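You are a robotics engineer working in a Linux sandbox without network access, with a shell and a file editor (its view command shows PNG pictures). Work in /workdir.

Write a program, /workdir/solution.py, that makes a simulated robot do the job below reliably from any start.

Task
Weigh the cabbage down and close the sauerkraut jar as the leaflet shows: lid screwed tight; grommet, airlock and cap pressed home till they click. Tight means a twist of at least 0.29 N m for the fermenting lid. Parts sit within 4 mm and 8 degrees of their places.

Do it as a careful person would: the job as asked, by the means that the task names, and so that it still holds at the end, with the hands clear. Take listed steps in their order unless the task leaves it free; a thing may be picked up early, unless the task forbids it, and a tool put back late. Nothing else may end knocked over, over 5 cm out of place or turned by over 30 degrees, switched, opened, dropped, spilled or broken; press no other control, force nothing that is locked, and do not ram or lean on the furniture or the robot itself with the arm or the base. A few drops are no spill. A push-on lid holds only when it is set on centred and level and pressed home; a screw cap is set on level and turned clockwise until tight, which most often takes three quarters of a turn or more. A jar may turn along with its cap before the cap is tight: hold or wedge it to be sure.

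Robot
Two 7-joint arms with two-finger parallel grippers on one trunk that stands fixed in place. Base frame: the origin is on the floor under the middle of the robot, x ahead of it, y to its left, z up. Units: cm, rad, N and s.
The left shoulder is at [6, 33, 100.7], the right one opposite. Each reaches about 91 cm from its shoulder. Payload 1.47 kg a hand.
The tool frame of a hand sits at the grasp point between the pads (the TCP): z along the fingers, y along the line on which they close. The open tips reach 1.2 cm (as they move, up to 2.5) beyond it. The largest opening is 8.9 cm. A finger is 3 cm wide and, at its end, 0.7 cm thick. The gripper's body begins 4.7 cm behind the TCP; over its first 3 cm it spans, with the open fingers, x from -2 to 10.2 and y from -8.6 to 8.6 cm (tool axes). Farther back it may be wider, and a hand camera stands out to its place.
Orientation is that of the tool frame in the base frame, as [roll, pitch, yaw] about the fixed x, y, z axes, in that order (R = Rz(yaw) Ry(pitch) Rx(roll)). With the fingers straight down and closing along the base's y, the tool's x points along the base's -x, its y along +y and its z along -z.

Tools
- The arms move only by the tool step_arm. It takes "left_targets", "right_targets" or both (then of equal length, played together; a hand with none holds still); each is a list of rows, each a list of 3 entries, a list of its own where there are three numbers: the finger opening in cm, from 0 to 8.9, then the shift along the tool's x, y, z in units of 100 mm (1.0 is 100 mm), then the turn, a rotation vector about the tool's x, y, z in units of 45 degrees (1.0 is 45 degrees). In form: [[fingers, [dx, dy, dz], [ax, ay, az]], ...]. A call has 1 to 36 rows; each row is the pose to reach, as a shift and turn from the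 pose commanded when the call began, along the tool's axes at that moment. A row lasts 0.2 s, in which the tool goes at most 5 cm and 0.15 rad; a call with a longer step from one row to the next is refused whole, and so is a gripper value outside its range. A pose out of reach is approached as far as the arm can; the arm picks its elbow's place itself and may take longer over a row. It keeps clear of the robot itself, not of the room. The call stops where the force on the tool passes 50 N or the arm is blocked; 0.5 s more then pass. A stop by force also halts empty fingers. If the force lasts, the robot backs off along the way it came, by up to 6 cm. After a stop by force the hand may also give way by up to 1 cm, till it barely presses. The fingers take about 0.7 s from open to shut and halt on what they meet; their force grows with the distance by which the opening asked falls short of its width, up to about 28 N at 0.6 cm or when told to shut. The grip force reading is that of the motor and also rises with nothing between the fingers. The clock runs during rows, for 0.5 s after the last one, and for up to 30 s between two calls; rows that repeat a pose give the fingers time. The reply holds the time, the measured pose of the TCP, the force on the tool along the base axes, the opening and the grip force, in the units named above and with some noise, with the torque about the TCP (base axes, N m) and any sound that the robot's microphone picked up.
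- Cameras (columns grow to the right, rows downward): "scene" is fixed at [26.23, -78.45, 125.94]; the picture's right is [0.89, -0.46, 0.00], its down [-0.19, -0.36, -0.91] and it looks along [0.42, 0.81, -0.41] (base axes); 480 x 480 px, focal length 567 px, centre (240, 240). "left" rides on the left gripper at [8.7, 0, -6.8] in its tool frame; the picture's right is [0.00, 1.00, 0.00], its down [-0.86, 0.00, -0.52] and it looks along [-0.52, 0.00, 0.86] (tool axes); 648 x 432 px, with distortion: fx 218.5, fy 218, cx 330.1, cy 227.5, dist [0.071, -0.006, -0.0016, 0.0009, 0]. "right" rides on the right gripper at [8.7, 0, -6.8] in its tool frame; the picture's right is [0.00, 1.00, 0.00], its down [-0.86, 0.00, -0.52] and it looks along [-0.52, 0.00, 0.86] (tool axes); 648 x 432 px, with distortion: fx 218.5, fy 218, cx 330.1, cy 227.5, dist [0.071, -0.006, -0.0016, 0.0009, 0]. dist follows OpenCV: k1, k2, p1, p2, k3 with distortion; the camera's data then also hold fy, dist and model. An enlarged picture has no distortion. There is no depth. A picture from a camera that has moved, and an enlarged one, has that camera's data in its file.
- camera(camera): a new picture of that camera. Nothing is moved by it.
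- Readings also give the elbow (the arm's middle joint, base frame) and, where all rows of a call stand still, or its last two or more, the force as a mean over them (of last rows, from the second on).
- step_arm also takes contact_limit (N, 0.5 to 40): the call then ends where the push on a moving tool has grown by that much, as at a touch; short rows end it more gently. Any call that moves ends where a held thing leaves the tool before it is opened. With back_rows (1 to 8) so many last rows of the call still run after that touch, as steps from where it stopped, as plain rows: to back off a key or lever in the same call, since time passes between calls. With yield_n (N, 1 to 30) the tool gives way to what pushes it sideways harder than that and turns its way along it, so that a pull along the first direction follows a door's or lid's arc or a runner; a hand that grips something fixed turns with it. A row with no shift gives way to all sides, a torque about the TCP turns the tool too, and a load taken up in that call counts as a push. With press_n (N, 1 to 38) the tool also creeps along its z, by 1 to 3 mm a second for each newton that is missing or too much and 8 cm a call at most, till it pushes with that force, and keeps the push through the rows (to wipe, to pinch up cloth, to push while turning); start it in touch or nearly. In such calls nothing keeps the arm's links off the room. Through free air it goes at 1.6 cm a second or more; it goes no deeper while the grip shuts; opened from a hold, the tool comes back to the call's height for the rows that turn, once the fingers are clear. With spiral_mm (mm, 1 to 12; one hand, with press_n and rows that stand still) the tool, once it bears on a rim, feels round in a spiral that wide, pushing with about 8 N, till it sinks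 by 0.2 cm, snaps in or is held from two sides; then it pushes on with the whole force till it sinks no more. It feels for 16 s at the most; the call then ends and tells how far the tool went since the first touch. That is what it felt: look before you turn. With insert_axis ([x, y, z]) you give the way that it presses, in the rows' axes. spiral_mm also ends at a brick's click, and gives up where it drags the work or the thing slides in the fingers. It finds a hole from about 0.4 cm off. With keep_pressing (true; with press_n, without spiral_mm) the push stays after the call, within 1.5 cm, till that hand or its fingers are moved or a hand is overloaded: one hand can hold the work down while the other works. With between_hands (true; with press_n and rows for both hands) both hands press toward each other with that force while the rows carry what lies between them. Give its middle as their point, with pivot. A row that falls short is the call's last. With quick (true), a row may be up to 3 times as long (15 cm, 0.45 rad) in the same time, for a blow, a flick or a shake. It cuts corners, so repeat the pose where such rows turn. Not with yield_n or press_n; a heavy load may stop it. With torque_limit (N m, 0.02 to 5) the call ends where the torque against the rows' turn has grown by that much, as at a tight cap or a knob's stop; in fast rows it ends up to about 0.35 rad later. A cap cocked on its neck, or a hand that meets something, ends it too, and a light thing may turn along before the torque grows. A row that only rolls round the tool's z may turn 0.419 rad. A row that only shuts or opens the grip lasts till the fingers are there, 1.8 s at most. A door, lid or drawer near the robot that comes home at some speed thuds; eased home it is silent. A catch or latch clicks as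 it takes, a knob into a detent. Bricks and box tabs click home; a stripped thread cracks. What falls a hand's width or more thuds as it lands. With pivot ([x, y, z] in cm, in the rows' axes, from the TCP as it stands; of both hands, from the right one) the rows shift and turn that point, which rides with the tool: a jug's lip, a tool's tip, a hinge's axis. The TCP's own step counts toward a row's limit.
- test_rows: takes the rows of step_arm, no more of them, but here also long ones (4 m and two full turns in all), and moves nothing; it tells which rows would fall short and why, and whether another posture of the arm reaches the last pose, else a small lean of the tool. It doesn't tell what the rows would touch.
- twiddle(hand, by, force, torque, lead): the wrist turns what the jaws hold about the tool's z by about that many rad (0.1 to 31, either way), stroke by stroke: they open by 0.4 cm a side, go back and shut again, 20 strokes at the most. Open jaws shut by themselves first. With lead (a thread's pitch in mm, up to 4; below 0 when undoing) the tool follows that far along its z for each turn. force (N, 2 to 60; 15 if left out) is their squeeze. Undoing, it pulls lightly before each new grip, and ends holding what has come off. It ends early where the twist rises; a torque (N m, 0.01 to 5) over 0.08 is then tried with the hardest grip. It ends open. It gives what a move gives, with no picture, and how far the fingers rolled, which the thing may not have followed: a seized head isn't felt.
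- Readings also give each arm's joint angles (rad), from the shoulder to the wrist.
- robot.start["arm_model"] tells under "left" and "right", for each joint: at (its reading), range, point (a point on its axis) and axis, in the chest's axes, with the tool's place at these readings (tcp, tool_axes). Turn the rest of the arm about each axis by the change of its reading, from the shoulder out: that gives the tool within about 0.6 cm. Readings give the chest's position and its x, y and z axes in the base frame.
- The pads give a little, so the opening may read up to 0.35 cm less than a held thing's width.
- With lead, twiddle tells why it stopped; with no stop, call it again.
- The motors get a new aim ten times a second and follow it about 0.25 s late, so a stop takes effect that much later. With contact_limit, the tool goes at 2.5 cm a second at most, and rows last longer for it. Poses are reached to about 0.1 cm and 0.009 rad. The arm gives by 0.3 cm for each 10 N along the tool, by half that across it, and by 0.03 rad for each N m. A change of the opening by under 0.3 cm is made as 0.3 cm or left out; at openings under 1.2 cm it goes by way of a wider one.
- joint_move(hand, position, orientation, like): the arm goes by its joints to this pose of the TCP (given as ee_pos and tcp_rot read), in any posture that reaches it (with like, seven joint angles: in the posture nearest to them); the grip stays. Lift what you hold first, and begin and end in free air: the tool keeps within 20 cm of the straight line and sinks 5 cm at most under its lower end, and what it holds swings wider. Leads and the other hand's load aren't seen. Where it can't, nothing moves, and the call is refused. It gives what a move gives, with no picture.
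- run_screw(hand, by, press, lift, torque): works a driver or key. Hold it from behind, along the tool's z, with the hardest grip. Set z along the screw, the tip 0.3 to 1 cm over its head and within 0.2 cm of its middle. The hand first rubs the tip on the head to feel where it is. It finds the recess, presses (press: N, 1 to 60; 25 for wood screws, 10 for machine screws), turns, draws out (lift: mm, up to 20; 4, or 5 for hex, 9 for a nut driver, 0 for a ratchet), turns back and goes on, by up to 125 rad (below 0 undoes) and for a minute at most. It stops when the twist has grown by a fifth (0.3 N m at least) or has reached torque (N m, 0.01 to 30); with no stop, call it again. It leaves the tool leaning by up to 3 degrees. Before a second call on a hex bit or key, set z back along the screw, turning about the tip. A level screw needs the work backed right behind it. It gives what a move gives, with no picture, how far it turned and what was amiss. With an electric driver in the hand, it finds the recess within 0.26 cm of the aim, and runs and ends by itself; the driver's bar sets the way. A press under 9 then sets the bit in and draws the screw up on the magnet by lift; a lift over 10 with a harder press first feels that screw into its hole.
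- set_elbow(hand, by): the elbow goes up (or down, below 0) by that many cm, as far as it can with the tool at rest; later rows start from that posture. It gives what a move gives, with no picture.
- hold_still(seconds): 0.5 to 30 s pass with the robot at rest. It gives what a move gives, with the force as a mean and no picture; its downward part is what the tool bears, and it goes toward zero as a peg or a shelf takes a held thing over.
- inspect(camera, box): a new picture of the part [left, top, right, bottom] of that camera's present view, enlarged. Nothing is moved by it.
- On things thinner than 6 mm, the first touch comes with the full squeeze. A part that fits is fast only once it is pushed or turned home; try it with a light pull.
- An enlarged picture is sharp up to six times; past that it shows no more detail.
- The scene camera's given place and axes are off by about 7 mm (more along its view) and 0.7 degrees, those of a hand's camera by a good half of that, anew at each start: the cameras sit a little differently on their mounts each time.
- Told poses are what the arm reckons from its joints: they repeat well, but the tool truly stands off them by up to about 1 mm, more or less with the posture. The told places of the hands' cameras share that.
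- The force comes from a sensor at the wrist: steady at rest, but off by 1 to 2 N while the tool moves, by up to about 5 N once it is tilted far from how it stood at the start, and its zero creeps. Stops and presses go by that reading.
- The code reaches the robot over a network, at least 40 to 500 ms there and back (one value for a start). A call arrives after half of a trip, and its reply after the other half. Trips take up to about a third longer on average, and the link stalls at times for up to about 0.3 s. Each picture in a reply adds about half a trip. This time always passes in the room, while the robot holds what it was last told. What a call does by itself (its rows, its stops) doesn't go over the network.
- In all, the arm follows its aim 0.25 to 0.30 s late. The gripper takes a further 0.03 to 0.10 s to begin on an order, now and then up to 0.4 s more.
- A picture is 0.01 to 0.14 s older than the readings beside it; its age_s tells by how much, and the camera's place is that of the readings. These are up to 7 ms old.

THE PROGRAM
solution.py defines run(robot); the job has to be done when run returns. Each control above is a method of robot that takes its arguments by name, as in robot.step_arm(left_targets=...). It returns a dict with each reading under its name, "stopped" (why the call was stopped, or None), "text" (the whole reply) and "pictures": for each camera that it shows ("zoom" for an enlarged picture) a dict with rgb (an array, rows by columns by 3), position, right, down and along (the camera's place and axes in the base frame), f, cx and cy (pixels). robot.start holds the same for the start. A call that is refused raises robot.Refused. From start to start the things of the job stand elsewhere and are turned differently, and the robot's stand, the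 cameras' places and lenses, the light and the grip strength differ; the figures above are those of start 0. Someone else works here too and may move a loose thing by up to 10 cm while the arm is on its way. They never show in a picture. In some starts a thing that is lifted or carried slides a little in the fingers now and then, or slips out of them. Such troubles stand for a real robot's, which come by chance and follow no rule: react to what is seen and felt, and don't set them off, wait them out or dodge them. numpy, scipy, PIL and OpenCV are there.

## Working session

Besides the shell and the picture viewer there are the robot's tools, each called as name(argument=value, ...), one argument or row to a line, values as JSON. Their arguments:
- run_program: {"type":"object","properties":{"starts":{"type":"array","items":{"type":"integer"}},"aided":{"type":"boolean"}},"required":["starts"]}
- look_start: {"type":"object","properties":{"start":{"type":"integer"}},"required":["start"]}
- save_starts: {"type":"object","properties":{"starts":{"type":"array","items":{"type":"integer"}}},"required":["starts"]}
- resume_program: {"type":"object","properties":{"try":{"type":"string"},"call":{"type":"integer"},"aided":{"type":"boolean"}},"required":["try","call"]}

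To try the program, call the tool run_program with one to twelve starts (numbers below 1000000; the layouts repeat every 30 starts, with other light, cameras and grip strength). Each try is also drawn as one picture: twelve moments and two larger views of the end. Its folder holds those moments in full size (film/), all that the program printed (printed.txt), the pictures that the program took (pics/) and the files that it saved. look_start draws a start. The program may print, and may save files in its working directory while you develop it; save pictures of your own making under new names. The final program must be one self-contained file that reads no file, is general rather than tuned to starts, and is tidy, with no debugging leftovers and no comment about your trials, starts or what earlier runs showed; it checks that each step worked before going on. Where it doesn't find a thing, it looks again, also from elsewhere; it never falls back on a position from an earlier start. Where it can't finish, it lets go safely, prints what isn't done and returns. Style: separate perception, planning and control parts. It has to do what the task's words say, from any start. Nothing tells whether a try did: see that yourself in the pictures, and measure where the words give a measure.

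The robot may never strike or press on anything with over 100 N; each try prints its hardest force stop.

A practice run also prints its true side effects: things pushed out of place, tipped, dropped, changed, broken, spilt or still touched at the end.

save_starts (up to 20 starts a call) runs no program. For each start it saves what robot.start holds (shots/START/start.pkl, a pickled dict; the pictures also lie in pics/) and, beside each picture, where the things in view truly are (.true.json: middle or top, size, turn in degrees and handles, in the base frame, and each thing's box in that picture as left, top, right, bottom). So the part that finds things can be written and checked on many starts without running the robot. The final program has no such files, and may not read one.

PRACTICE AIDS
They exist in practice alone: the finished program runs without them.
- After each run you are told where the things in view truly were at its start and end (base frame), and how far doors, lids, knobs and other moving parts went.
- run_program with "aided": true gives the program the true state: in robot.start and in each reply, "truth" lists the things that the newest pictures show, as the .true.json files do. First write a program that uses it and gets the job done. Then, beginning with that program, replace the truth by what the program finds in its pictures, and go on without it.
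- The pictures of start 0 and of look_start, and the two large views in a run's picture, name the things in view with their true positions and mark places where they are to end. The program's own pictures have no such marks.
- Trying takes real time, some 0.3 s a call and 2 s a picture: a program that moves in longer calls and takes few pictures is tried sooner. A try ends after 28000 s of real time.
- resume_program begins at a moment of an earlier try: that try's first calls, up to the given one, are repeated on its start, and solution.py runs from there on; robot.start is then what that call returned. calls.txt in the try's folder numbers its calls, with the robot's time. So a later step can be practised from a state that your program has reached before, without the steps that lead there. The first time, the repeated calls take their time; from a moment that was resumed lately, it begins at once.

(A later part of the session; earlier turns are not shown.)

```bash
cd /workdir; cat src/d_plan.py
```

```text
# ======================================================================================
# Planning
# ======================================================================================

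class Reach:
    """How far an arm gets, from the lengths of its links."""

    def __init__(self, start, side):
        model = start["arm_model"][side]
        chest = Pose(np.array(start["chest position"], float), np.array(start["chest axes"], float).T)
        shoulder, elbow, wrist = np.array(model["point"], float)[[0, 3, 4]]
        behind = np.array(model["tool_axes"]) @ (wrist - model["tcp"])
        self.shoulder = chest.carry(shoulder)
        self.length = np.linalg.norm(elbow - shoulder) + np.linalg.norm(wrist - elbow)
        self.wrist_aside, self.wrist_along = np.hypot(*behind[:2]), behind[2]

    def spare(self, pose):
        """The length of arm that is left over with the tool at this pose."""
        x, y, z = pose.inverse().carry(self.shoulder)
        return self.length - np.hypot(np.hypot(x, y) - self.wrist_aside, z - self.wrist_along)

    def outward(self, place):
        return bearing(place - self.shoulder)


STANDING = 12 * DEG   # a thing that leans more has fallen over


def tubes_of(thing, pose):
    if pose.tilt > STANDING:
        return [(*thing.middle(pose)[:2], 0, thing.extent, pose.carry(TUMBLED[thing].surface)[:, 2].max())]
    return [(*pose.carry([x, y, 0])[:2], inner, outer, pose.place[2] + top) for x, y, inner, outer, top in thing.lumps]


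def beside(points, tubes):
    """Level distances of the points from the tubes' walls."""
    distance = apart(points[:, None, :2], tubes[:, :2])
    return np.maximum(distance - tubes[:, 3], np.where(tubes[:, 2] > 0, tubes[:, 2] - distance, -np.inf))


def room(tool, opening, tubes):
    """The least distance between the hand and the tubes."""
    points = tool.carry(hand_points(opening))
    return np.maximum(beside(points, tubes), points[:, 2:] - tubes[:, 4]).min()


def grip_pose(grip, place, heading, lean, side):
    axes = tool_axes(heading, lean)
    corner = place + UP * grip.height - 0.1 * direction(heading) + side * grip.aside * axes[:, 1]
    return Pose(corner - axes @ [-1.5 * min(1, lean / LEAN), 0, tip_length(grip.width)], axes)


HEADING_STEP = 10 * DEG
HEADINGS = np.arange(-17, 18) * HEADING_STEP
LEAST_SPARE = 0.9


def merit(reach, tool, opening, tubes, least_room):
    """How good a pose of the hand is; minus infinity where it cannot be taken."""
    spare = min(reach.spare(tool), reach.spare(tool.shifted(3 * UP)))
    twist = abs(wrap(heading_of(tool) - reach.outward(tool.place)))
    if spare < LEAST_SPARE or twist > 130 * DEG:
        return -np.inf
    free = room(tool, opening, tubes)
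    if free < least_room:
        return -np.inf
    return 2 * min(free, 0.4) + min(free, 1.5) + 0.25 * min(spare, 4) - 0.3 * twist


@dataclass
class Transfer:
    """Take a part with the tool at `grasp` and put it at `goal` with the hand at `heading`."""
    merit: float
    grasp: Pose
    opening: float
    goal: Pose
    heading: float


def put_merits(reach, grip, goal, lean, side, tubes, drop):
    """For each heading, how well a part can be let go at most `drop` over the goal."""
    return np.array([merit(reach, grip_pose(grip, goal.place + drop * UP, heading, lean, side), grip.width + 0.4, tubes, -0.02)
                     for heading in HEADINGS])


def plan_transfer(reach, thing, pose, goal, tubes, drop, shunned=()):
    """The best way to take the thing from its pose and put it at the goal, or None."""
    grip, best = thing.grip, None
    headings = HEADINGS if thing.round else wrap(HEADINGS - goal.yaw + pose.yaw)
    turning = (1.0 if thing.round else 1e6) * np.abs(HEADINGS - HEADINGS[:, None])
    ways = [(grip.opening, 0.0), (grip.width + 0.9, 0.0), (grip.width + 0.7, 0.25)]
    for (rank, lean), side in product(enumerate(grip.leans), (1, -1) if grip.aside else (1,)):
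        puts = put_merits(reach, grip, goal, lean, side, tubes, drop)
        for way, (opening, higher) in enumerate(ways if np.isfinite(puts.max()) else ()):
            grasps = [grip_pose(grip, pose.place + higher * UP, heading, lean, side) for heading in headings]
            takes = np.array([merit(reach, grasp, opening, tubes, 0.04) for grasp in grasps])
            takes -= sum(2 * np.exp(-(wrap(headings - other) / 0.4) ** 2) for other in shunned)
            totals = takes[:, None] + puts - turning - 0.8 * rank - 1.5 * way
            take, put = np.unravel_index(np.argmax(totals), totals.shape)
            if totals[take, put] > (best.merit if best else -100):
                best = Transfer(totals[take, put], grasps[take], opening, goal, HEADINGS[put])
    return best


def free_spots(board, radius, tubes):
    """Places on the board with room for a thing of that radius and the fingers, roomiest first and well apart."""
    outline = cv2.convexHull(board[:, :2].astype(np.float32))
    inside = np.array([cv2.pointPolygonTest(outline, (float(x), float(y)), True) for x, y, _ in board])
    free = np.minimum(beside(board, tubes * [1, 1, 0, 1, 1]).min(1) - 1.0, inside) - radius
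    spots = []
    for k in np.argsort(-free):
        if free[k] > 0.2 and all(apart(board[k], other) > 5 for other in spots):
            spots.append(board[k])
    return spots


def plan_relay(reach, thing, pose, goal, tubes, drop, spots):
    """A transfer to a free spot from which the thing can then go to its goal, or gets nearer to that."""
    grip, best = thing.grip, None
    turns = HEADINGS - HEADINGS[:, None]

    def merits(place, lean):
        return np.array([merit(reach, grip_pose(grip, place, h, lean, 1), grip.opening, tubes, 0.2) for h in HEADINGS])

    puts = {lean: put_merits(reach, grip, goal, lean, 1, tubes, drop) for lean in grip.leans}
    picks = {lean: merits(pose.place, lean) for lean in np.array([12, 22, 31, 45, 54, 62]) * DEG}
    for spot in sorted(spots, key=lambda place: apart(place, reach.shoulder))[:8]:
        onward = np.max([merits(spot, lean)[:, None] + put for lean, put in puts.items()], axis=0)
        left = np.abs(wrap(goal.yaw - pose.yaw - np.arange(36)[:, None, None] * HEADING_STEP - turns)) * (not thing.round)
        later = (onward - 6 * np.maximum(0, left - HEADING_STEP / 2)).max(axis=(1, 2))
        for lean, first in picks.items():
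            totals = first[:, None] + merits(spot, lean) - 0.02 * apart(spot, pose.place) - 8 * max(0, lean - 45 * DEG)
            totals += later[np.round(turns / HEADING_STEP).astype(int) % 36]
            take, put = np.unravel_index(np.argmax(totals), totals.shape)
            if totals[take, put] > (best.merit if best else -100):
                best = Transfer(totals[take, put], grip_pose(grip, pose.place, HEADINGS[take], lean, 1),
                                grip.opening, upright(spot, pose.yaw + turns[take, put]), HEADINGS[put])
    return best


def plan_fetch(reach, thing, pose, seat, tubes, board, shunned=()):
    """The next transfer toward the seat, by a grip that follows the part as far down as may be; or None."""
    drops = [drop for drop in (0.3, 0.6, 1.2, 2.4) if any(
        np.isfinite(put_merits(reach, thing.grip, seat, lean, 1, tubes, drop).max()) for lean in thing.grip.leans)]
    for drop in drops[:2]:
        transfer = (plan_transfer(reach, thing, pose, seat, tubes, drop, shunned)
                    or plan_relay(reach, thing, pose, seat, tubes, drop, free_spots(board, thing.radius, tubes)))
        if transfer:
            return transfer
    return None


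STEEPEST = 65 * DEG
APPROACH = 4.0        # the length of the straight way to and from a fallen part
# Where on the pads the middle of a grip may lie, across and from the tip; the surest first.
PAD_SPOTS = sorted(product((0, 0.6, -0.6, 1.0, -1.0, 1.3, -1.3), (1.1, 0.7, 0.4, 0.2)),
                   key=lambda spot: -min(1.5 - abs(spot[0]), spot[1]))


@dataclass
class Tipping:
    """Take a fallen part with the tool at `grasp`, and let it go with the tool at `put`, to land at `spot`."""
    merit: float
    grip: Grip
    grasp: Pose
    put: Pose = None
    spot: np.ndarray = None


def clear_of(tool, grip, points, floor):
    """Whether the hand, open and nearly shut, is off the floor and off the points."""
    local = tool.inverse().carry(points)[:, None]
    for opening in (round(grip.width + 0.5, 1), grip.opening):
        boxes = np.sort(np.concatenate([finger_boxes(opening), BODY_BOXES]), axis=1)
        if (tool.carry(hand_points(opening))[:, 2].min() < floor + 0.2
                or np.all((local > boxes[:, 0]) & (local < boxes[:, 1]), axis=-1).any()):
            return False
    return True


def tipping_grasps(reach, thing, pose, tubes, floor):
    """Grasps that close along a level line, across the thing's axis or on its two ends, with their leans."""
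    tumble = TUMBLED[thing]
    surface, along = pose.carry(tumble.surface), bearing(pose.up) + np.array([0, np.pi])
    holds = list(product(HEADINGS[::3] if pose.tilt > 176 * DEG else wrap(along), tumble.handles))
    if abs(pose.up[2]) < 0.15:
        holds += product(wrap(along + np.pi / 2), [(UP * thing.height / 2, thing.height)])
    for (heading, (point, width)), lean in product(holds, np.linspace(-STEEPEST, STEEPEST, 27)):
        axes = tool_axes(heading, lean)
        grip = Grip(width, min(width + 1.7, WIDE_OPEN), max(0.0, width - 0.7), point[2])
        for aside in {point[1], -point[1]}:
            middle = pose.carry(point * [1, 0, 1]) + aside * axes[:, 1]
            for across, depth in PAD_SPOTS if reach.spare(Pose(middle, axes)) > 0 else ():
                tool = Pose(middle - axes @ [across, 0, tip_length(width) - depth], axes)
                if clear_of(tool, grip, surface, floor):
                    worth = min(merit(reach, each, grip.opening, tubes, 0.1)
                                for each in (tool, tool.shifted(-APPROACH * axes[:, 2])))
                    if worth > -np.inf:
                        yield Tipping(worth + 3 * min(1.5 - abs(across), depth, 0.7), grip, tool), lean
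                    break


def tipping_turns(thing, pose, grasps, tilt):
    """Ways to tip the thing to that tilt, best first: the plan with its put at the origin, and the hold."""
    turns = []
    for (plan, lean), sense in product(grasps, (1, -1) if tilt < pose.tilt else (1,)):
        held, put_lean = plan.grasp.inverse() @ pose, lean + sense * (pose.tilt - tilt)
        tool = Pose(np.zeros(3), tool_axes(0.0, put_lean))
        part = tool @ held
        lowest = lowest_point(thing, part)
        drop = max(0.0, lowest + 0.2 - tool.carry(hand_points(round(plan.grip.width, 1)))[:, 2].min())
        if abs(put_lean) <= STEEPEST and part.tilt < tilt + 8 * DEG and drop < max(1.2, 0.8 * thing.radius):
            sway = thing.radius * (1 - np.cos(tilt)) + thing.height / 2 * np.sin(tilt)
            landing = thing.middle(part) - direction(bearing(part.up)) * sway * (tilt <= TUMBLED[thing].steady)
            turns.append((replace(plan, merit=plan.merit - 2 * tilt - 3 * drop - 0.5 * (lean ** 2 + put_lean ** 2),
                                  put=tool.shifted([-landing[0], -landing[1], drop - lowest])), held))
    return sorted(turns, key=lambda each: -each[0].merit)


def tipping_puts(reach, turns, spots, tubes):
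    """Those turns at the spots and headings that the hand can take: the plan, and the part's pose when let go."""
    found = []
    for plan, held in turns[:300]:
        for spot, heading in product(spots, HEADINGS[::2]):
            put = upright(spot, heading) @ plan.put
            worth = merit(reach, put, plan.grip.opening, tubes, 0.3)
            if worth > -np.inf:
                found.append((replace(plan, merit=plan.merit + worth, put=put, spot=spot), put @ held))
        if len(found) > 300:
            break
    return sorted(found, key=lambda each: -each[0].merit)


def plan_tipping(reach, thing, pose, tubes, floor, stands, spots=()):
    """The best way to tip a fallen thing onto its foot at a stand, else to lay it at a spot so that this can follow."""
    tumble, grasps = TUMBLED[thing], list(tipping_grasps(reach, thing, pose, tubes, floor))

    def puts(tilts, places):
        return [put for tilt in tilts for put in tipping_puts(reach, tipping_turns(thing, pose, grasps, tilt), places, tubes)]

    direct = puts(np.unique(np.linspace(0, tumble.steady, 5)), stands)
    if direct or not spots:
        return max((plan for plan, _ in direct), key=lambda plan: plan.merit, default=None)
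    ways = {}
    for plan, laid in puts([pose.tilt] + [tilt for tilt in tumble.rests if 0 < tilt < pose.tilt - 20 * DEG], spots):
        promise = 4 * (laid.up[2] - laid.up @ direction(reach.outward(plan.spot))) - 0.2 * apart(plan.spot, reach.shoulder)
        ways.setdefault((*plan.spot, *np.round(2 * laid.up)), (plan.merit + promise, plan, laid))
    ways = sorted(ways.values(), key=lambda way: -way[0])[:8]
    for _, plan, laid in ways:
        if plan_tipping(reach, thing, laid, tubes, plan.spot[2], stands):
            return plan
    return ways[0][1] if ways else None


def plan_strokes(reach, grip, axis):
    """The hand's lean, and the headings through which it can turn a knob on that axis."""
    for lean in (LEAN, 42 * DEG, 52 * DEG):
        headings = [heading for heading in reach.outward(axis) + np.arange(-50, 51, 5) * DEG
                    if reach.spare(grip_pose(grip, axis, heading, lean, 1)) > 1.3]
        if len(headings) > 6:
            return lean, headings
    raise Stuck("the lid is too far away to be turned")


def plan_route(start, goal, points, tubes, floor):
    """Tool poses from start to goal that keep the points of hand and load over the tubes."""
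    first, last = heading_of(start), heading_of(goal)
    leaning = turn(-UP * first) @ start.axes
    change = turn_of(turn(-UP * last) @ goal.axes @ leaning.T)
    count = int(max(apart(start.place, goal.place) / 2, abs(last - first) / 0.1, np.linalg.norm(change) / 0.1)) + 2
    poses = [Pose(start.place + s * (goal.place - start.place),
                  turn(UP * (first + s * (last - first))) @ turn(s * change) @ leaning) for s in np.linspace(0, 1, count)]
    heights = np.zeros(count)
    for k, pose in enumerate(poses):
        placed = pose.carry(points)
        under = np.where(beside(placed, tubes * [1, 1, 0, 1, 1]) < 2.0, tubes[:, 4], floor).max(1)
        heights[k] = max(min(start.place[2], goal.place[2]), pose.place[2] + np.max(under + 1.5 - placed[:, 2]))
    heights[0], heights[-1] = max(heights[0], start.place[2]), max(heights[-1], goal.place[2])
    order = np.arange(count)
    heights = np.max(heights - 2.0 * np.maximum(0, np.abs(order - order[:, None]) - 1), axis=1)
    return [Pose(np.array([*pose.place[:2], z]), pose.axes) for pose, z in zip(poses, heights)] + [goal]
```

```bash
cd /workdir; cat src/e_control.py
```

```text
# ======================================================================================
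# Control
# ======================================================================================

STEADY_PUSHES, BRIEF_PUSHES = (9, 10, 15, 20), (26, 32, 38, 44)


class Link:
    """Passes calls to the robot and keeps the latest readings and the count of joints heard to click home."""

    def __init__(self, robot):
        self.robot, self.start, self.Refused = robot, robot.start, robot.Refused
        self.readings = dict(robot.start)
        self.latched = 0

    def call(self, name, **arguments):
        reply = getattr(self.robot, name)(**arguments)
        self.readings.update(reply)
        for line in reply["text"].splitlines():
            if line.startswith("heard"):
                self.latched = max(0, self.latched + line.count("snap") + line.count("click") - line.count("pop"))
        return reply


class Arm:
    def __init__(self, link, side):
        self.link, self.side = link, side
        self.reach = Reach(link.start, side)
        self.aim = self.pose             # the pose last commanded
        self.order = WIDE_OPEN           # the opening last commanded
        self.load = None                 # the item in the fingers
        self.held = None                 # its pose in the tool frame
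        self.grip = None                 # how it is held
        self.taken_at = None             # the tool's pose when it was taken

    def _reading(self, name):
        return np.array(self.link.readings[f"{self.side}_{name}"], float)

    @property
    def pose(self):
        return Pose(self._reading("ee_pos"), Rotation.from_euler("xyz", self._reading("tcp_rot")).as_matrix())

    @property
    def width(self):
        return float(np.clip(self._reading("grip_width"), 0, WIDE_OPEN))

    @property
    def force(self):
        """The mean force over the last call's still rows."""
        return self._reading("mean force")

    @property
    def twist(self):
        return self._reading("wrist_torque")[2]

    @property
    def wound_up(self):
        """Whether forearm or upper arm have rolled, or the wrist is bent back, so far that the arm's reach suffers."""
        angles = self._reading("joint angles")
        return np.abs(angles[[2, 4]]).max() > 1.35 or angles[5] < -0.6

    def load_points(self, tool):
        """Points on the held part with the tool at this pose."""
        return (tool @ self.held).carry(TUMBLED[self.load.thing].surface)

    def pinches(self, grip):
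        return (self._reading("gripper_force") > 2.0
                and max(self.order + 0.06, grip.width - 0.55) < self.width < grip.width + 0.45)

    def play(self, poses, **options):
        """Run through the poses, one a row. Tells whether the robot stopped the call."""
        back = self.aim.inverse()
        rows = [[float(self.order), (back.carry(pose.place) / 10).tolist(),
                 (turn_of(back.axes @ pose.axes) / (45 * DEG)).tolist()] for pose in poses]
        reply = self.link.call("step_arm", **{f"{self.side}_targets": rows}, **options)
        self.aim = poses[-1]
        if reply["stopped"] or "commanded pose is now" in reply["text"] or "press_n" in options:
            self.aim = self.pose
        if self.load and ("left the tool" in reply["text"] or not self.pinches(self.grip)):
            raise Setback(f"the {self.load.thing.name} slipped out of the fingers")
        return bool(reply["stopped"])

    def move(self, *waypoints, step=3.0, swing=0.12, rest=0, **options):
        """Go through the waypoints in rows no longer than step and swing. Tells whether it was stopped."""
        poses, last = [], self.aim
        for pose in waypoints:
            shift, change = pose.place - last.place, turn_of(pose.axes @ last.axes.T)
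            count = int(max(np.linalg.norm(shift) / step, np.linalg.norm(change) / swing)) + 1
            poses += [Pose(last.place + s * shift, turn(s * change) @ last.axes) for s in np.arange(1, count + 1) / count]
            last = pose
        poses += [last] * rest
        return any(self.play(batch, **options) for batch in np.array_split(poses, (len(poses) + 23) // 24))

    def shift(self, by, **options):
        return self.move(self.aim.shifted(by), **options)

    def set_fingers(self, opening):
        self.order = opening
        self.move(self.aim, rest=2)

    def take(self, item, grip, opening):
        """Shut the fingers on the item; open them again if they find nothing of the right width."""
        self.set_fingers(grip.order)
        if not self.pinches(grip):
            self.set_fingers(opening)
            raise Setback(f"the fingers missed the {item.thing.name}")
        self.load, self.grip, self.taken_at = item, grip, self.aim

    def let_go(self, opening):
        self.load = self.held = None
        self.set_fingers(opening)

    def steer(self, point, goal, tolerance=0.03):
        """Correct the pose until a point of the tool frame reads at the goal.

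        Each correction ends moving down, so that the joints' friction is as in the descent to come."""
        for _ in range(4):
            miss = goal - self.pose.carry(point)
            if apart(miss, 0) < tolerance and abs(miss[2]) < 0.15:
                return
            aim = self.aim.shifted(np.clip(miss, -0.6, 0.6))
            self.move(aim.shifted(0.7 * UP), aim.shifted(0.6 * UP), aim, step=0.3, rest=1)

    def lower(self, depth, step=0.15, limit=3.0, way=-UP):
        """Go straight down, or that way, until something is touched. Gives the depth that is left."""
        goal = self.pose.place + depth * way

        def left():
            return (goal - self.pose.place) @ way

        for _ in range(3):
            free = self._reading("wrist_force")
            if not self.shift(left() * way, step=step, contact_limit=limit) or left() < 0.15:
                break
            touched = left()
            self.shift(0.2 * way, rest=2)
            if touched - left() < 0.1 or (free - self.force) @ way > 2.5:
                self.move(self.pose, step=1)
                break
        return left()

    def ease_in(self, force):
        """Push down lightly, giving way sideways, so that a chamfer can guide the part."""
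        down = (self.aim.axes.T @ -UP).tolist()
        for push in (force, 1):
            self.play([self.aim] * 8, press_n=push, insert_axis=down, yield_n=1.2)

    def bearing_down(self, pose, depth):
        """The arm gives like a spring; this aim has it push straight down at the pose, neither aside nor askew."""
        outward = direction(self.reach.outward(pose.place))
        return Pose(pose.place - depth * (UP + 0.16 * outward), turn(0.0125 * depth * np.cross(UP, outward)) @ pose.axes)

    def press_home(self):
        """Push straight down, harder and harder, until there is a click; then ease off to a light push."""
        self.move(self.aim, rest=2)
        touching, latched, unloaded = self.aim, self.link.latched, self.force
        outward = direction(self.reach.outward(touching.place))
        sideways = np.cross(UP, outward)
        depth, drift, stiffness = 0.0, np.zeros(3), 18.0

        def aim_at(depth):
            return self.bearing_down(touching, depth).shifted(depth * drift)

        for force in STEADY_PUSHES + BRIEF_PUSHES:
            push = self.force - unloaded
            deeper = depth + max(0.0, force - push[2]) / stiffness
            if force in STEADY_PUSHES:
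                depth = deeper
            stopped = self.move(*[aim_at(deeper)] * (1 if deeper == depth else 4), aim_at(depth), step=1, rest=2)
            if stopped or self.link.latched > latched:
                break
            push = self.force - unloaded
            stiffness = np.clip(push[2] / max(0.1, self.pose.place[2] - self.aim.place[2]), 7, 40)
            drift += (0.03 * (push @ outward) * outward + 0.06 * (push @ sideways) * sideways) / max(1.0, depth)
        lag = self.pose.place[2] - self.aim.place[2]
        if lag > 0.6:
            self.move(self.bearing_down(self.aim, 0.6 - lag).shifted((0.6 - lag) * drift), step=0.6, rest=1)

    def wind(self, axis, angle, sink, **options):
        """Turn the tool about an upright line, sinking as it goes. Tells whether it was stopped."""
        shares = np.linspace(0, 1, int(abs(angle) / 0.06) + 2)[1:]
        return self.move(*(self.aim.turned(UP * angle * s, axis).shifted(-UP * sink * s) for s in shares), **options)

    def resting_twist(self, count):
        twists = []
        for _ in range(count):
            self.move(self.aim, rest=1)
            twists.append(self.twist)
        return np.mean(twists)

    def wring(self, axis, idle, enough):
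        """Turn clockwise in small steps while that meets resistance. Gives the highest twist read twice running."""
        twists, best = [], 0.0
        for _ in range(14):
            self.wind(axis, -1.2 * DEG, 0.0, rest=2)
            twists.append(self.twist - idle)
            best = max(best, min(twists[-2:]) if len(twists) > 1 else 0.0)
            if len(twists) > 1 and best < enough <= twists[-1]:
                self.move(self.aim, rest=2)
                best = max(best, min(twists[-1], self.twist - idle))
            if best >= enough or (len(twists) > 4 and (best < 0.08 or max(twists[-3:]) < best - 0.05)):
                break
        return best

    def take_posture(self, pose, *detours):
        """Go to the pose with the elbow up and the wrist unflipped, if need be from one of the detours."""
        like = [float(self.reach.outward(pose.place)), 0.2, 0, 1.7, 0, 0.6, 0]
        for detour in (*detours, pose):
            try:
                self.link.call("joint_move", hand=self.side, position=pose.place.tolist(), like=like,
                               orientation=Rotation.from_matrix(pose.axes).as_euler("xyz").tolist())
                self.aim = self.pose
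                return
            except self.link.Refused:
                self.move(detour)

    def park(self):
        """Draw the hand back beside its shoulder."""
        shoulder = self.reach.shoulder
        height = max(self.aim.place[2], shoulder[2] + 6)
        outside = np.array([shoulder[0] + 32, shoulder[1] + 13 * np.sign(shoulder[1]), height])
        nearer = self.aim.place + 0.15 * (outside - self.aim.place)
        self.move(Pose(np.array([*nearer[:2], height]), self.aim.axes), Pose(outside, self.aim.axes), step=4)
```

```bash
cd /workdir; sed -n 1,360p src/f_job.py
```

```text
# ======================================================================================
# The job
# ======================================================================================

# Places over the table, from the right shoulder, where the camera goes to look for things.
LOOKOUTS = np.array([(56, 22, 14), (66, 8, 10), (60, 40, 10), (48, 2, 10), (70, 24, 8)], float)
# Heading and lean in degrees; the camera's distance, and how far ahead and aside of the part it looks.
CALIBRATION_LOOKS = [(0, 31, 25, 0, 0), (0, 10, 22, 2, 6), (60, 10, 22, 0, 0), (0, 10, 20, -2, -6),
                     (-60, 10, 22, 0, 0), (0, 22, 21, 0, 0)]
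# The camera's place, outward and to the left of a part that may have fallen over.
STUDY_LOOKS = np.array([(0, 0, 0), (-3, 11, -2), (-9, 0, 0), (-3, -11, -2)], float)
ENOUGH_OUTLINE = 0.55
TIGHT_TWIST, AIMED_TWIST = 0.33, 0.42
TRIES = 8


class Job:
    def __init__(self, robot):
        self.link = Link(robot)
        self.right, self.left = Arm(self.link, "right"), Arm(self.link, "left")
        self.eyes = {arm: Eye(self.link, arm) for arm in (self.right, self.left)}
        self.items = [Item(thing) for thing in (DISC, WEIGHT, WEIGHT, RING, LID, GROMMET, CUP, BELL, CAP)]
        self.disc, *self.weights, self.ring, self.lid, self.grommet, self.cup, self.bell, self.cap = self.items
        self.jar = Item(JAR, fitted=True)
        self.board = None
        self.racks = {}

    # ---- What is where ----

    @property
    def floor(self):
        return self.board[0, 2]

    def tubes(self, without=None):
        tubes = [(*place[:2], 0, RACK_RADIUS, self.floor + RACK_HEIGHT) for place in self.racks.values()]
        for item in self.items + [self.jar]:
            if item.pose and item is not without:
                tubes += tubes_of(item.thing, item.pose)
        return np.array(tubes, float)

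    def footprints(self):
        return np.concatenate([arc(item.thing.radius, 12)[0] + [*item.pose.place[:2], self.floor]
                               for item in self.items + [self.jar] if item.pose])

    def survey(self, lookout):
        arm, eye = self.right, self.eyes[self.right]
        tool = eye.tool_for(arm.reach.shoulder + lookout, 0, 0.0)
        if self.board is None:
            arm.move(tool, rest=1)
        else:
            self.travel(arm, tool, WIDE_OPEN)
        return eye.wide()

    def notice(self, view):
        """Bring the loose parts' poses up to date from a wide view. Gives those that were seen."""
        view.balance(self.board)
        loose = [item for item in self.items if not item.fitted and not item.fallen]
        seen = []
        for item in loose:
            if item.pose and view.sees(item.pose.carry(item.thing.spots)).mean() > 0.6:
                pose, support = locate(view, item.thing, item.pose, 0.8, loose_z=0.05)
                if support > ENOUGH_OUTLINE:
                    item.pose = pose.shifted(UP * (item.pose.place - pose.place))
                    seen.append(item)
        middle = self.board.mean(0)
        for item in loose:
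            hidden = item.pose and view.sees(item.pose.carry(item.thing.spots)).mean() <= 0.6
            if item in seen or hidden:
                continue
            taken = [other.pose.place for other in self.items + [self.jar] if other.pose and other is not item]
            for height in sorted({0.0, IN_RACK.get(item.thing, 0.0)}, reverse=True):
                pose = discover(view, item.thing, grid(middle + UP * height, (26, 38, 0), 0.35), taken)
                if pose:
                    item.pose = pose
                    seen.append(item)
                    if height:
                        self.racks.setdefault(item, pose.place)
                    break
        return seen

    def get_bearings(self):
        """Clear the left arm away, calibrate the right camera, and find the board, the jar and the parts."""
        arm, eye = self.right, self.eyes[self.right]
        self.left.park()
        first = eye.tool_for(arm.reach.shoulder + LOOKOUTS[0], 0, 0.0)
        arm.take_posture(first, Pose((arm.aim.place + first.place) / 2, arm.aim.axes))
        for lookout in LOOKOUTS:
            view = self.survey(lookout)
            if self.board is None:
                self.find_board(view)
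            if self.board is None:
                continue
            self.notice(view)
            if not self.jar.pose:
                matches = search(view, CABBAGE, grid(self.board.mean(0), (30, 40, 0), 0.5), [np.eye(3)], 0.9)
                self.jar.pose = matches[0][1] if matches and matches[0][0] > 0.3 else None
            if all(item.pose for item in self.items + [self.jar]):
                break
        if not self.jar.pose:
            raise Stuck("the jar or its lid is nowhere to be seen")
        self.board = area_within(np.concatenate([self.board, self.footprints()]))
        self.calibrate(arm, self.lid)
        self.measure_jar()
        self.read_label()

    def find_board(self, view):
        """The lid's known size tells how far below the camera the board lies."""
        places = grid(view.camera.place + [8, 0, -40], (28, 36, 15), (0.8, 0.8, 1.5))
        pale = view.sample(view.tint_map(GREEN), view.project(places[:, None] + LID.spots)).min(1)
        for score, guess in search(view, LID, places[pale > np.quantile(pale, 0.97)], [np.eye(3)], 0.8):
            pose, support = refine(view, LID, guess, slack(3.0), reach=1.0)
            if score * support > 0.5:
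                self.lid.pose = pose
                self.board = board_area(view, pose.place)

    def sight(self, arm, item):
        """Where a part seems to be from several sides, as (camera pose, place)."""
        eye, sightings = self.eyes[arm], []
        for heading, lean, distance, ahead, aside in CALIBRATION_LOOKS:
            heading = arm.reach.outward(item.pose.place) + heading * DEG
            target = item.pose.place + UP * 1.5 + turn(UP * heading) @ [ahead, aside, 0]
            tools = [eye.tool_for(target, distance + farther, heading, (lean + more) * DEG)
                     for more in (0, 10, 20) for farther in (0, 5, 10)]
            tool = next((tool for tool in tools if merit(arm.reach, tool, WIDE_OPEN, self.tubes(), 3.0) > -np.inf), None)
            if tool:
                self.travel(arm, tool, WIDE_OPEN, rest=3)
                view = eye.close_up((item.pose.place + UP, item.thing.radius + 2.5))
                pose, support = locate(view, item.thing, item.pose, 2.0, loose_z=2.0)
                pose, support = refine(view, item.thing, pose, slack(2.0))
                if support > 0.6:
                    item.pose = pose
                    sightings.append((view.camera, pose.place))
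        return sightings

    def feel_board(self, arm):
        """The board's height, by a light touch at a free spot; None if that is not near the height seen."""
        tubes, probe = self.tubes(), Grip(2.0, 2.0, 2.0, 0.0)
        spots = free_spots(area_within(self.footprints()), 2.0, tubes) or free_spots(self.board, 2.0, tubes)
        tools = [grip_pose(probe, spot, arm.reach.outward(spot), LEAN, 1) for spot in spots]
        if not tools:
            raise Stuck("there is no free spot on the board")
        tool = max(tools, key=lambda pose: merit(arm.reach, pose, probe.opening, tubes, 1.0))
        self.travel(arm, tool.shifted(UP * 0.8), probe.opening, rest=2)
        arm.lower(1.5, step=0.1, limit=2.0)
        height = arm.pose.carry(hand_points(round(arm.width, 1)))[:, 2].min()
        arm.shift(3 * UP)
        return height if abs(height - self.floor) < 0.6 else None

    def calibrate(self, arm, item):
        """Find how the camera sits on its mount, and the board's height."""
        eye = self.eyes[arm]
        for _ in range(4):
            eye.error = Pose(np.zeros(3))
            sightings = self.sight(arm, item)
            if len(sightings) >= 4:
                error, place, miss = solve_mount(sightings, self.floor, 3.0)
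                if miss < 0.2:
                    self.set_floor(place[2])
                    height = self.feel_board(arm)
                    if height is not None:
                        eye.error, place, _ = solve_mount(sightings, height, 0.02)
                        item.pose = Pose(place, item.pose.axes)
                        return self.set_floor(height)
            self.find(item)
        raise Stuck("the hand camera could not be calibrated")

    def set_floor(self, height):
        self.board[:, 2] = height
        for item in self.items + [self.jar]:
            if item.pose:
                item.pose.place[2] = height + (IN_RACK[item.thing] if item in self.racks else 0.0)

    def hover_over(self, arm, target, distance, heading=None):
        """Take the camera over the target, or as near to that as the arm gets."""
        eye, outward = self.eyes[arm], arm.reach.outward(target)
        tubes = self.tubes()
        for lean in (LEAN, 40 * DEG, 50 * DEG, 60 * DEG):
            for more in (0, 3, 6, 10, 15):
                for angle in (outward if heading is None else heading, outward):
                    tool = eye.tool_for(target, distance + more, angle, lean)
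                    if merit(arm.reach, tool, WIDE_OPEN, tubes, 2.0) > -np.inf:
                        return self.travel(arm, tool, WIDE_OPEN, rest=2)
        raise Setback("there is no place to look from")

    def look_at_jar(self):
        """A close view straight down on the jar and what has been put on it."""
        top = max(item.pose.place[2] + item.thing.height for item in self.items + [self.jar]
                  if item.pose and apart(item.pose.place, self.jar.pose.place) < 6.5)
        middle = np.array([*self.jar.pose.place[:2], top])
        self.hover_over(self.right, middle, 15.5)
        return self.eyes[self.right].close_up((middle, 4.0), (self.jar.pose.place + UP * JAR.height, 6.2))

    def balance_beside_jar(self, view):
        beside_jar = view.behind(self.jar.pose.carry(drum(6.0, 0, JAR.height)))
        view.balance(self.board[beside_jar.sees(self.board)])

    def measure_jar(self):
        for _ in range(4):
            before = self.jar.pose
            pose, support = locate(self.look_at_jar(), JAR, before, 2.5)
            if support > 0.3:
                self.jar.pose = pose
            if support > 0.7 and apart(pose.place, before.place) < 0.4:
                return
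        raise Stuck("the jar's mouth could not be made out")

    def read_label(self):
        """The weights lie to either side of the line through the label."""
        arm, eye, foot = self.right, self.eyes[self.right], self.jar.pose.place
        outward = arm.reach.outward(foot)
        for side in (0, -1, 1):
            spot = foot - 22 * direction(outward + side * 55 * DEG) + 32 * UP
            tool = eye.tool_for(spot, 0, outward, LEAN)
            if merit(arm.reach, tool, WIDE_OPEN, self.tubes(), 2.0) > -np.inf:
                self.travel(arm, tool, WIDE_OPEN, rest=1)
                angle = label_bearing(eye.close_up((foot + 4 * UP, 9.0)), foot)
                if angle is not None:
                    self.jar.pose = upright(foot, angle)
                    return
        self.jar.pose = upright(foot, outward)

    def find(self, item):
        """Look closely at a loose part, after searching for it if it is not where it was."""
        arm = self.right
        if item.pose and self.at_jar(item) and self.find_on_jar(item):
            return
        for lookout in [None, *LOOKOUTS]:
            if lookout is not None and not self.spot(item, self.survey(lookout)):
                continue
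            for _ in range(3):
                if not item.pose:
                    break
                before = item.thing.middle(item.pose)
                self.hover_over(arm, before + UP * item.thing.height / 2, 16)
                if not self.spot(item, self.eyes[arm].wide()):
                    break
                if apart(before, item.thing.middle(item.pose)) < 2.5:
                    if (not item.fallen and self.measure(item)) or self.study(item):
                        return
                    break
        raise Stuck(f"the {item.thing.name} is nowhere to be seen")

    def spot(self, item, view):
        """Look for a part in a wide view, standing or lying, on the board or on the jar. Tells whether it is there."""
        if item in self.notice(view):
            return True
        on_jar = self.jar.pose.place + UP * (SEATS[LID][1] + 1.2 if self.lid.fitted else CABBAGE.height)
        places = np.concatenate([grid(self.board.mean(0), (28, 42, 0), 0.5), grid(on_jar, (4, 4, 0), 0.5)])
        twins = [other.pose.place for other in self.items if other.thing is item.thing and other is not item and other.pose]
        pose = discover_lying(view, item.thing, places, twins)
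        if pose:
            item.pose, item.fallen = pose, True
        return bool(pose)

    def study(self, item):
        """Look at a part from above and from the sides to tell how it lies. Tells whether it was made out."""
        arm, thing = self.right, item.thing
        middle, views = thing.middle(item.pose), []
        for offset in STUDY_LOOKS:
            self.hover_over(arm, middle + turn(UP * arm.reach.outward(middle)) @ offset, 16)
            views.append(self.eyes[arm].close_up((middle, thing.extent + 2.5)))
        pose, score = study(views, thing, np.array([*middle[:2], lowest_point(thing, item.pose)]))
        if score < 0.35:
            return False
        item.fallen = pose.tilt > STANDING
        item.pose = pose if item.fallen else upright(pose.place, pose.yaw)
        if not item.fallen:
            self.hover_over(arm, pose.place + UP * thing.height, 16)
            self.measure(item)
        return True

    def at_jar(self, item):
        return apart(item.pose.place, self.jar.pose.place) < 6.5 and lowest_point(item.thing, item.pose) > self.floor + 5

    def find_on_jar(self, item):
        """Look for a loose part in the jar's mouth or on what has been fitted. Tells whether it is there."""
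        seat = self.seat_of(item)[1]
        taken = [other.pose.place for other in self.items if other.thing is item.thing and other.fitted]
        view = self.look_at_jar()
        self.balance_beside_jar(view)
        for heights in ([0.0], np.arange(-2.0, 4.1, 1.0)):
            places = np.concatenate([grid(self.jar.pose.place * [1, 1, 0] + UP * (seat.place[2] + height), (4, 4, 0), 0.3)
                                     for height in heights])
            pose = discover(view, item.thing, places, taken)
            if pose:
                item.pose, item.fallen = pose, False
                return True
        item.pose = upright([*item.pose.place[:2], self.floor], item.pose.yaw)
        return False

    def measure(self, item):
        """Fix a loose part's pose from an enlarged view. Tells whether it showed there."""
        thing = item.thing
        view = self.eyes[self.right].close_up(ball_round(thing, item.pose))
        pose, support = locate(view, thing, item.pose, 0.6, loose_z=1.0)
        if support < 0.7:
            return False
        level = self.floor + (IN_RACK[thing] if item in self.racks and apart(pose.place, self.racks[item]) < 1.5 else 0)
        if abs(pose.place[2] - level) > 0.45:
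            return False
        item.pose = upright([*pose.place[:2], level], pose.yaw)
        return True

    # ---- Handling ----

    def travel(self, arm, goal, opening=None, rest=0):
        """Go to a pose in free air, over whatever is in the way."""
        if arm.wound_up:
            self.unwind(arm)
        if not self.go(arm, goal, opening, rest):
            self.unwind(arm)
            if not self.go(arm, goal, opening, rest):
                raise Setback("the hand did not get where it was sent")

    def go(self, arm, goal, opening=None, rest=0):
        points = hand_points(round(max(arm.width, opening or 0), 1))
        if arm.load:
            points = np.concatenate([points, arm.load_points(Pose(np.zeros(3)))[::7]])
        route = plan_route(arm.aim, goal, points, self.tubes(without=arm.load), self.floor)
        if opening is not None and opening != arm.order:
            if route[0].place[2] > arm.aim.place[2] + 0.1 and room(arm.aim, opening, self.tubes()) < 1.0:
                arm.move(route[0])
            arm.order = opening
        arm.move(*route, step=4.0 if arm.load is None else 3.0, rest=rest)
        return np.linalg.norm(arm.pose.place - goal.place) < 1.0

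    def unwind(self, arm):
        """Take the arm back to its plain posture, high over the board."""
        outward = arm.reach.outward(arm.aim.place)
        axes = turn(UP * (outward - heading_of(arm.aim))) @ arm.aim.axes
        first, *others = (Pose(arm.reach.shoulder + out * direction(outward) + up * UP, axes)
                          for out, up in ((62, 4), (68, 4), (55, 12), (62, 15)))
        self.go(arm, first)
        arm.take_posture(Pose(first.place + 2 * UP, tool_axes(outward, min(LEAN, np.pi - first.tilt))), *others)

    def pick_up(self, arm, item, transfer):
        thing, grasp = item.thing, transfer.grasp
        grip = thing.grip
        over = thing.height - grip.height + 1.5
        self.travel(arm, grasp.shifted(UP * over), transfer.opening, rest=1)
        arm.steer(np.zeros(3), grasp.place + UP * over, tolerance=0.08)
        if arm.lower(arm.pose.place[2] - grasp.place[2], step=0.4, limit=4.0) > 0.25:
            raise Setback(f"the fingers met something on their way to the {thing.name}")
        view = self.eyes[arm].close_up(ball_round(thing, item.pose))
        guess = upright(item.pose.place, heading_of(arm.pose)) if thing.round else item.pose
        pose, support = locate(view, IN_HAND[BELL] if thing is BELL else thing, guess, 0.6, 0.02 if thing is BELL else 0.1, 0)
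        if support < 0.4 or apart(pose.place, item.pose.place) > 0.3:
            raise Setback(f"the {thing.name} is no longer between the fingers")
        arm.take(item, grip, transfer.opening)
        arm.held = arm.pose.inverse() @ upright([*pose.place[:2], guess.place[2]], guess.yaw)
        arm.held.place[1] = np.sign(arm.held.place[1]) * grip.aside
        arm.shift(UP * 3.0, step=1.0)

    def tool_to_put(self, arm, goal, heading):
        """The tool's pose that has the held part level at the goal."""
        hold = arm.held.inverse()
        yaw = heading - heading_of(hold) if arm.load.thing.round else goal.yaw
        return upright(goal.place, yaw) @ hold
```

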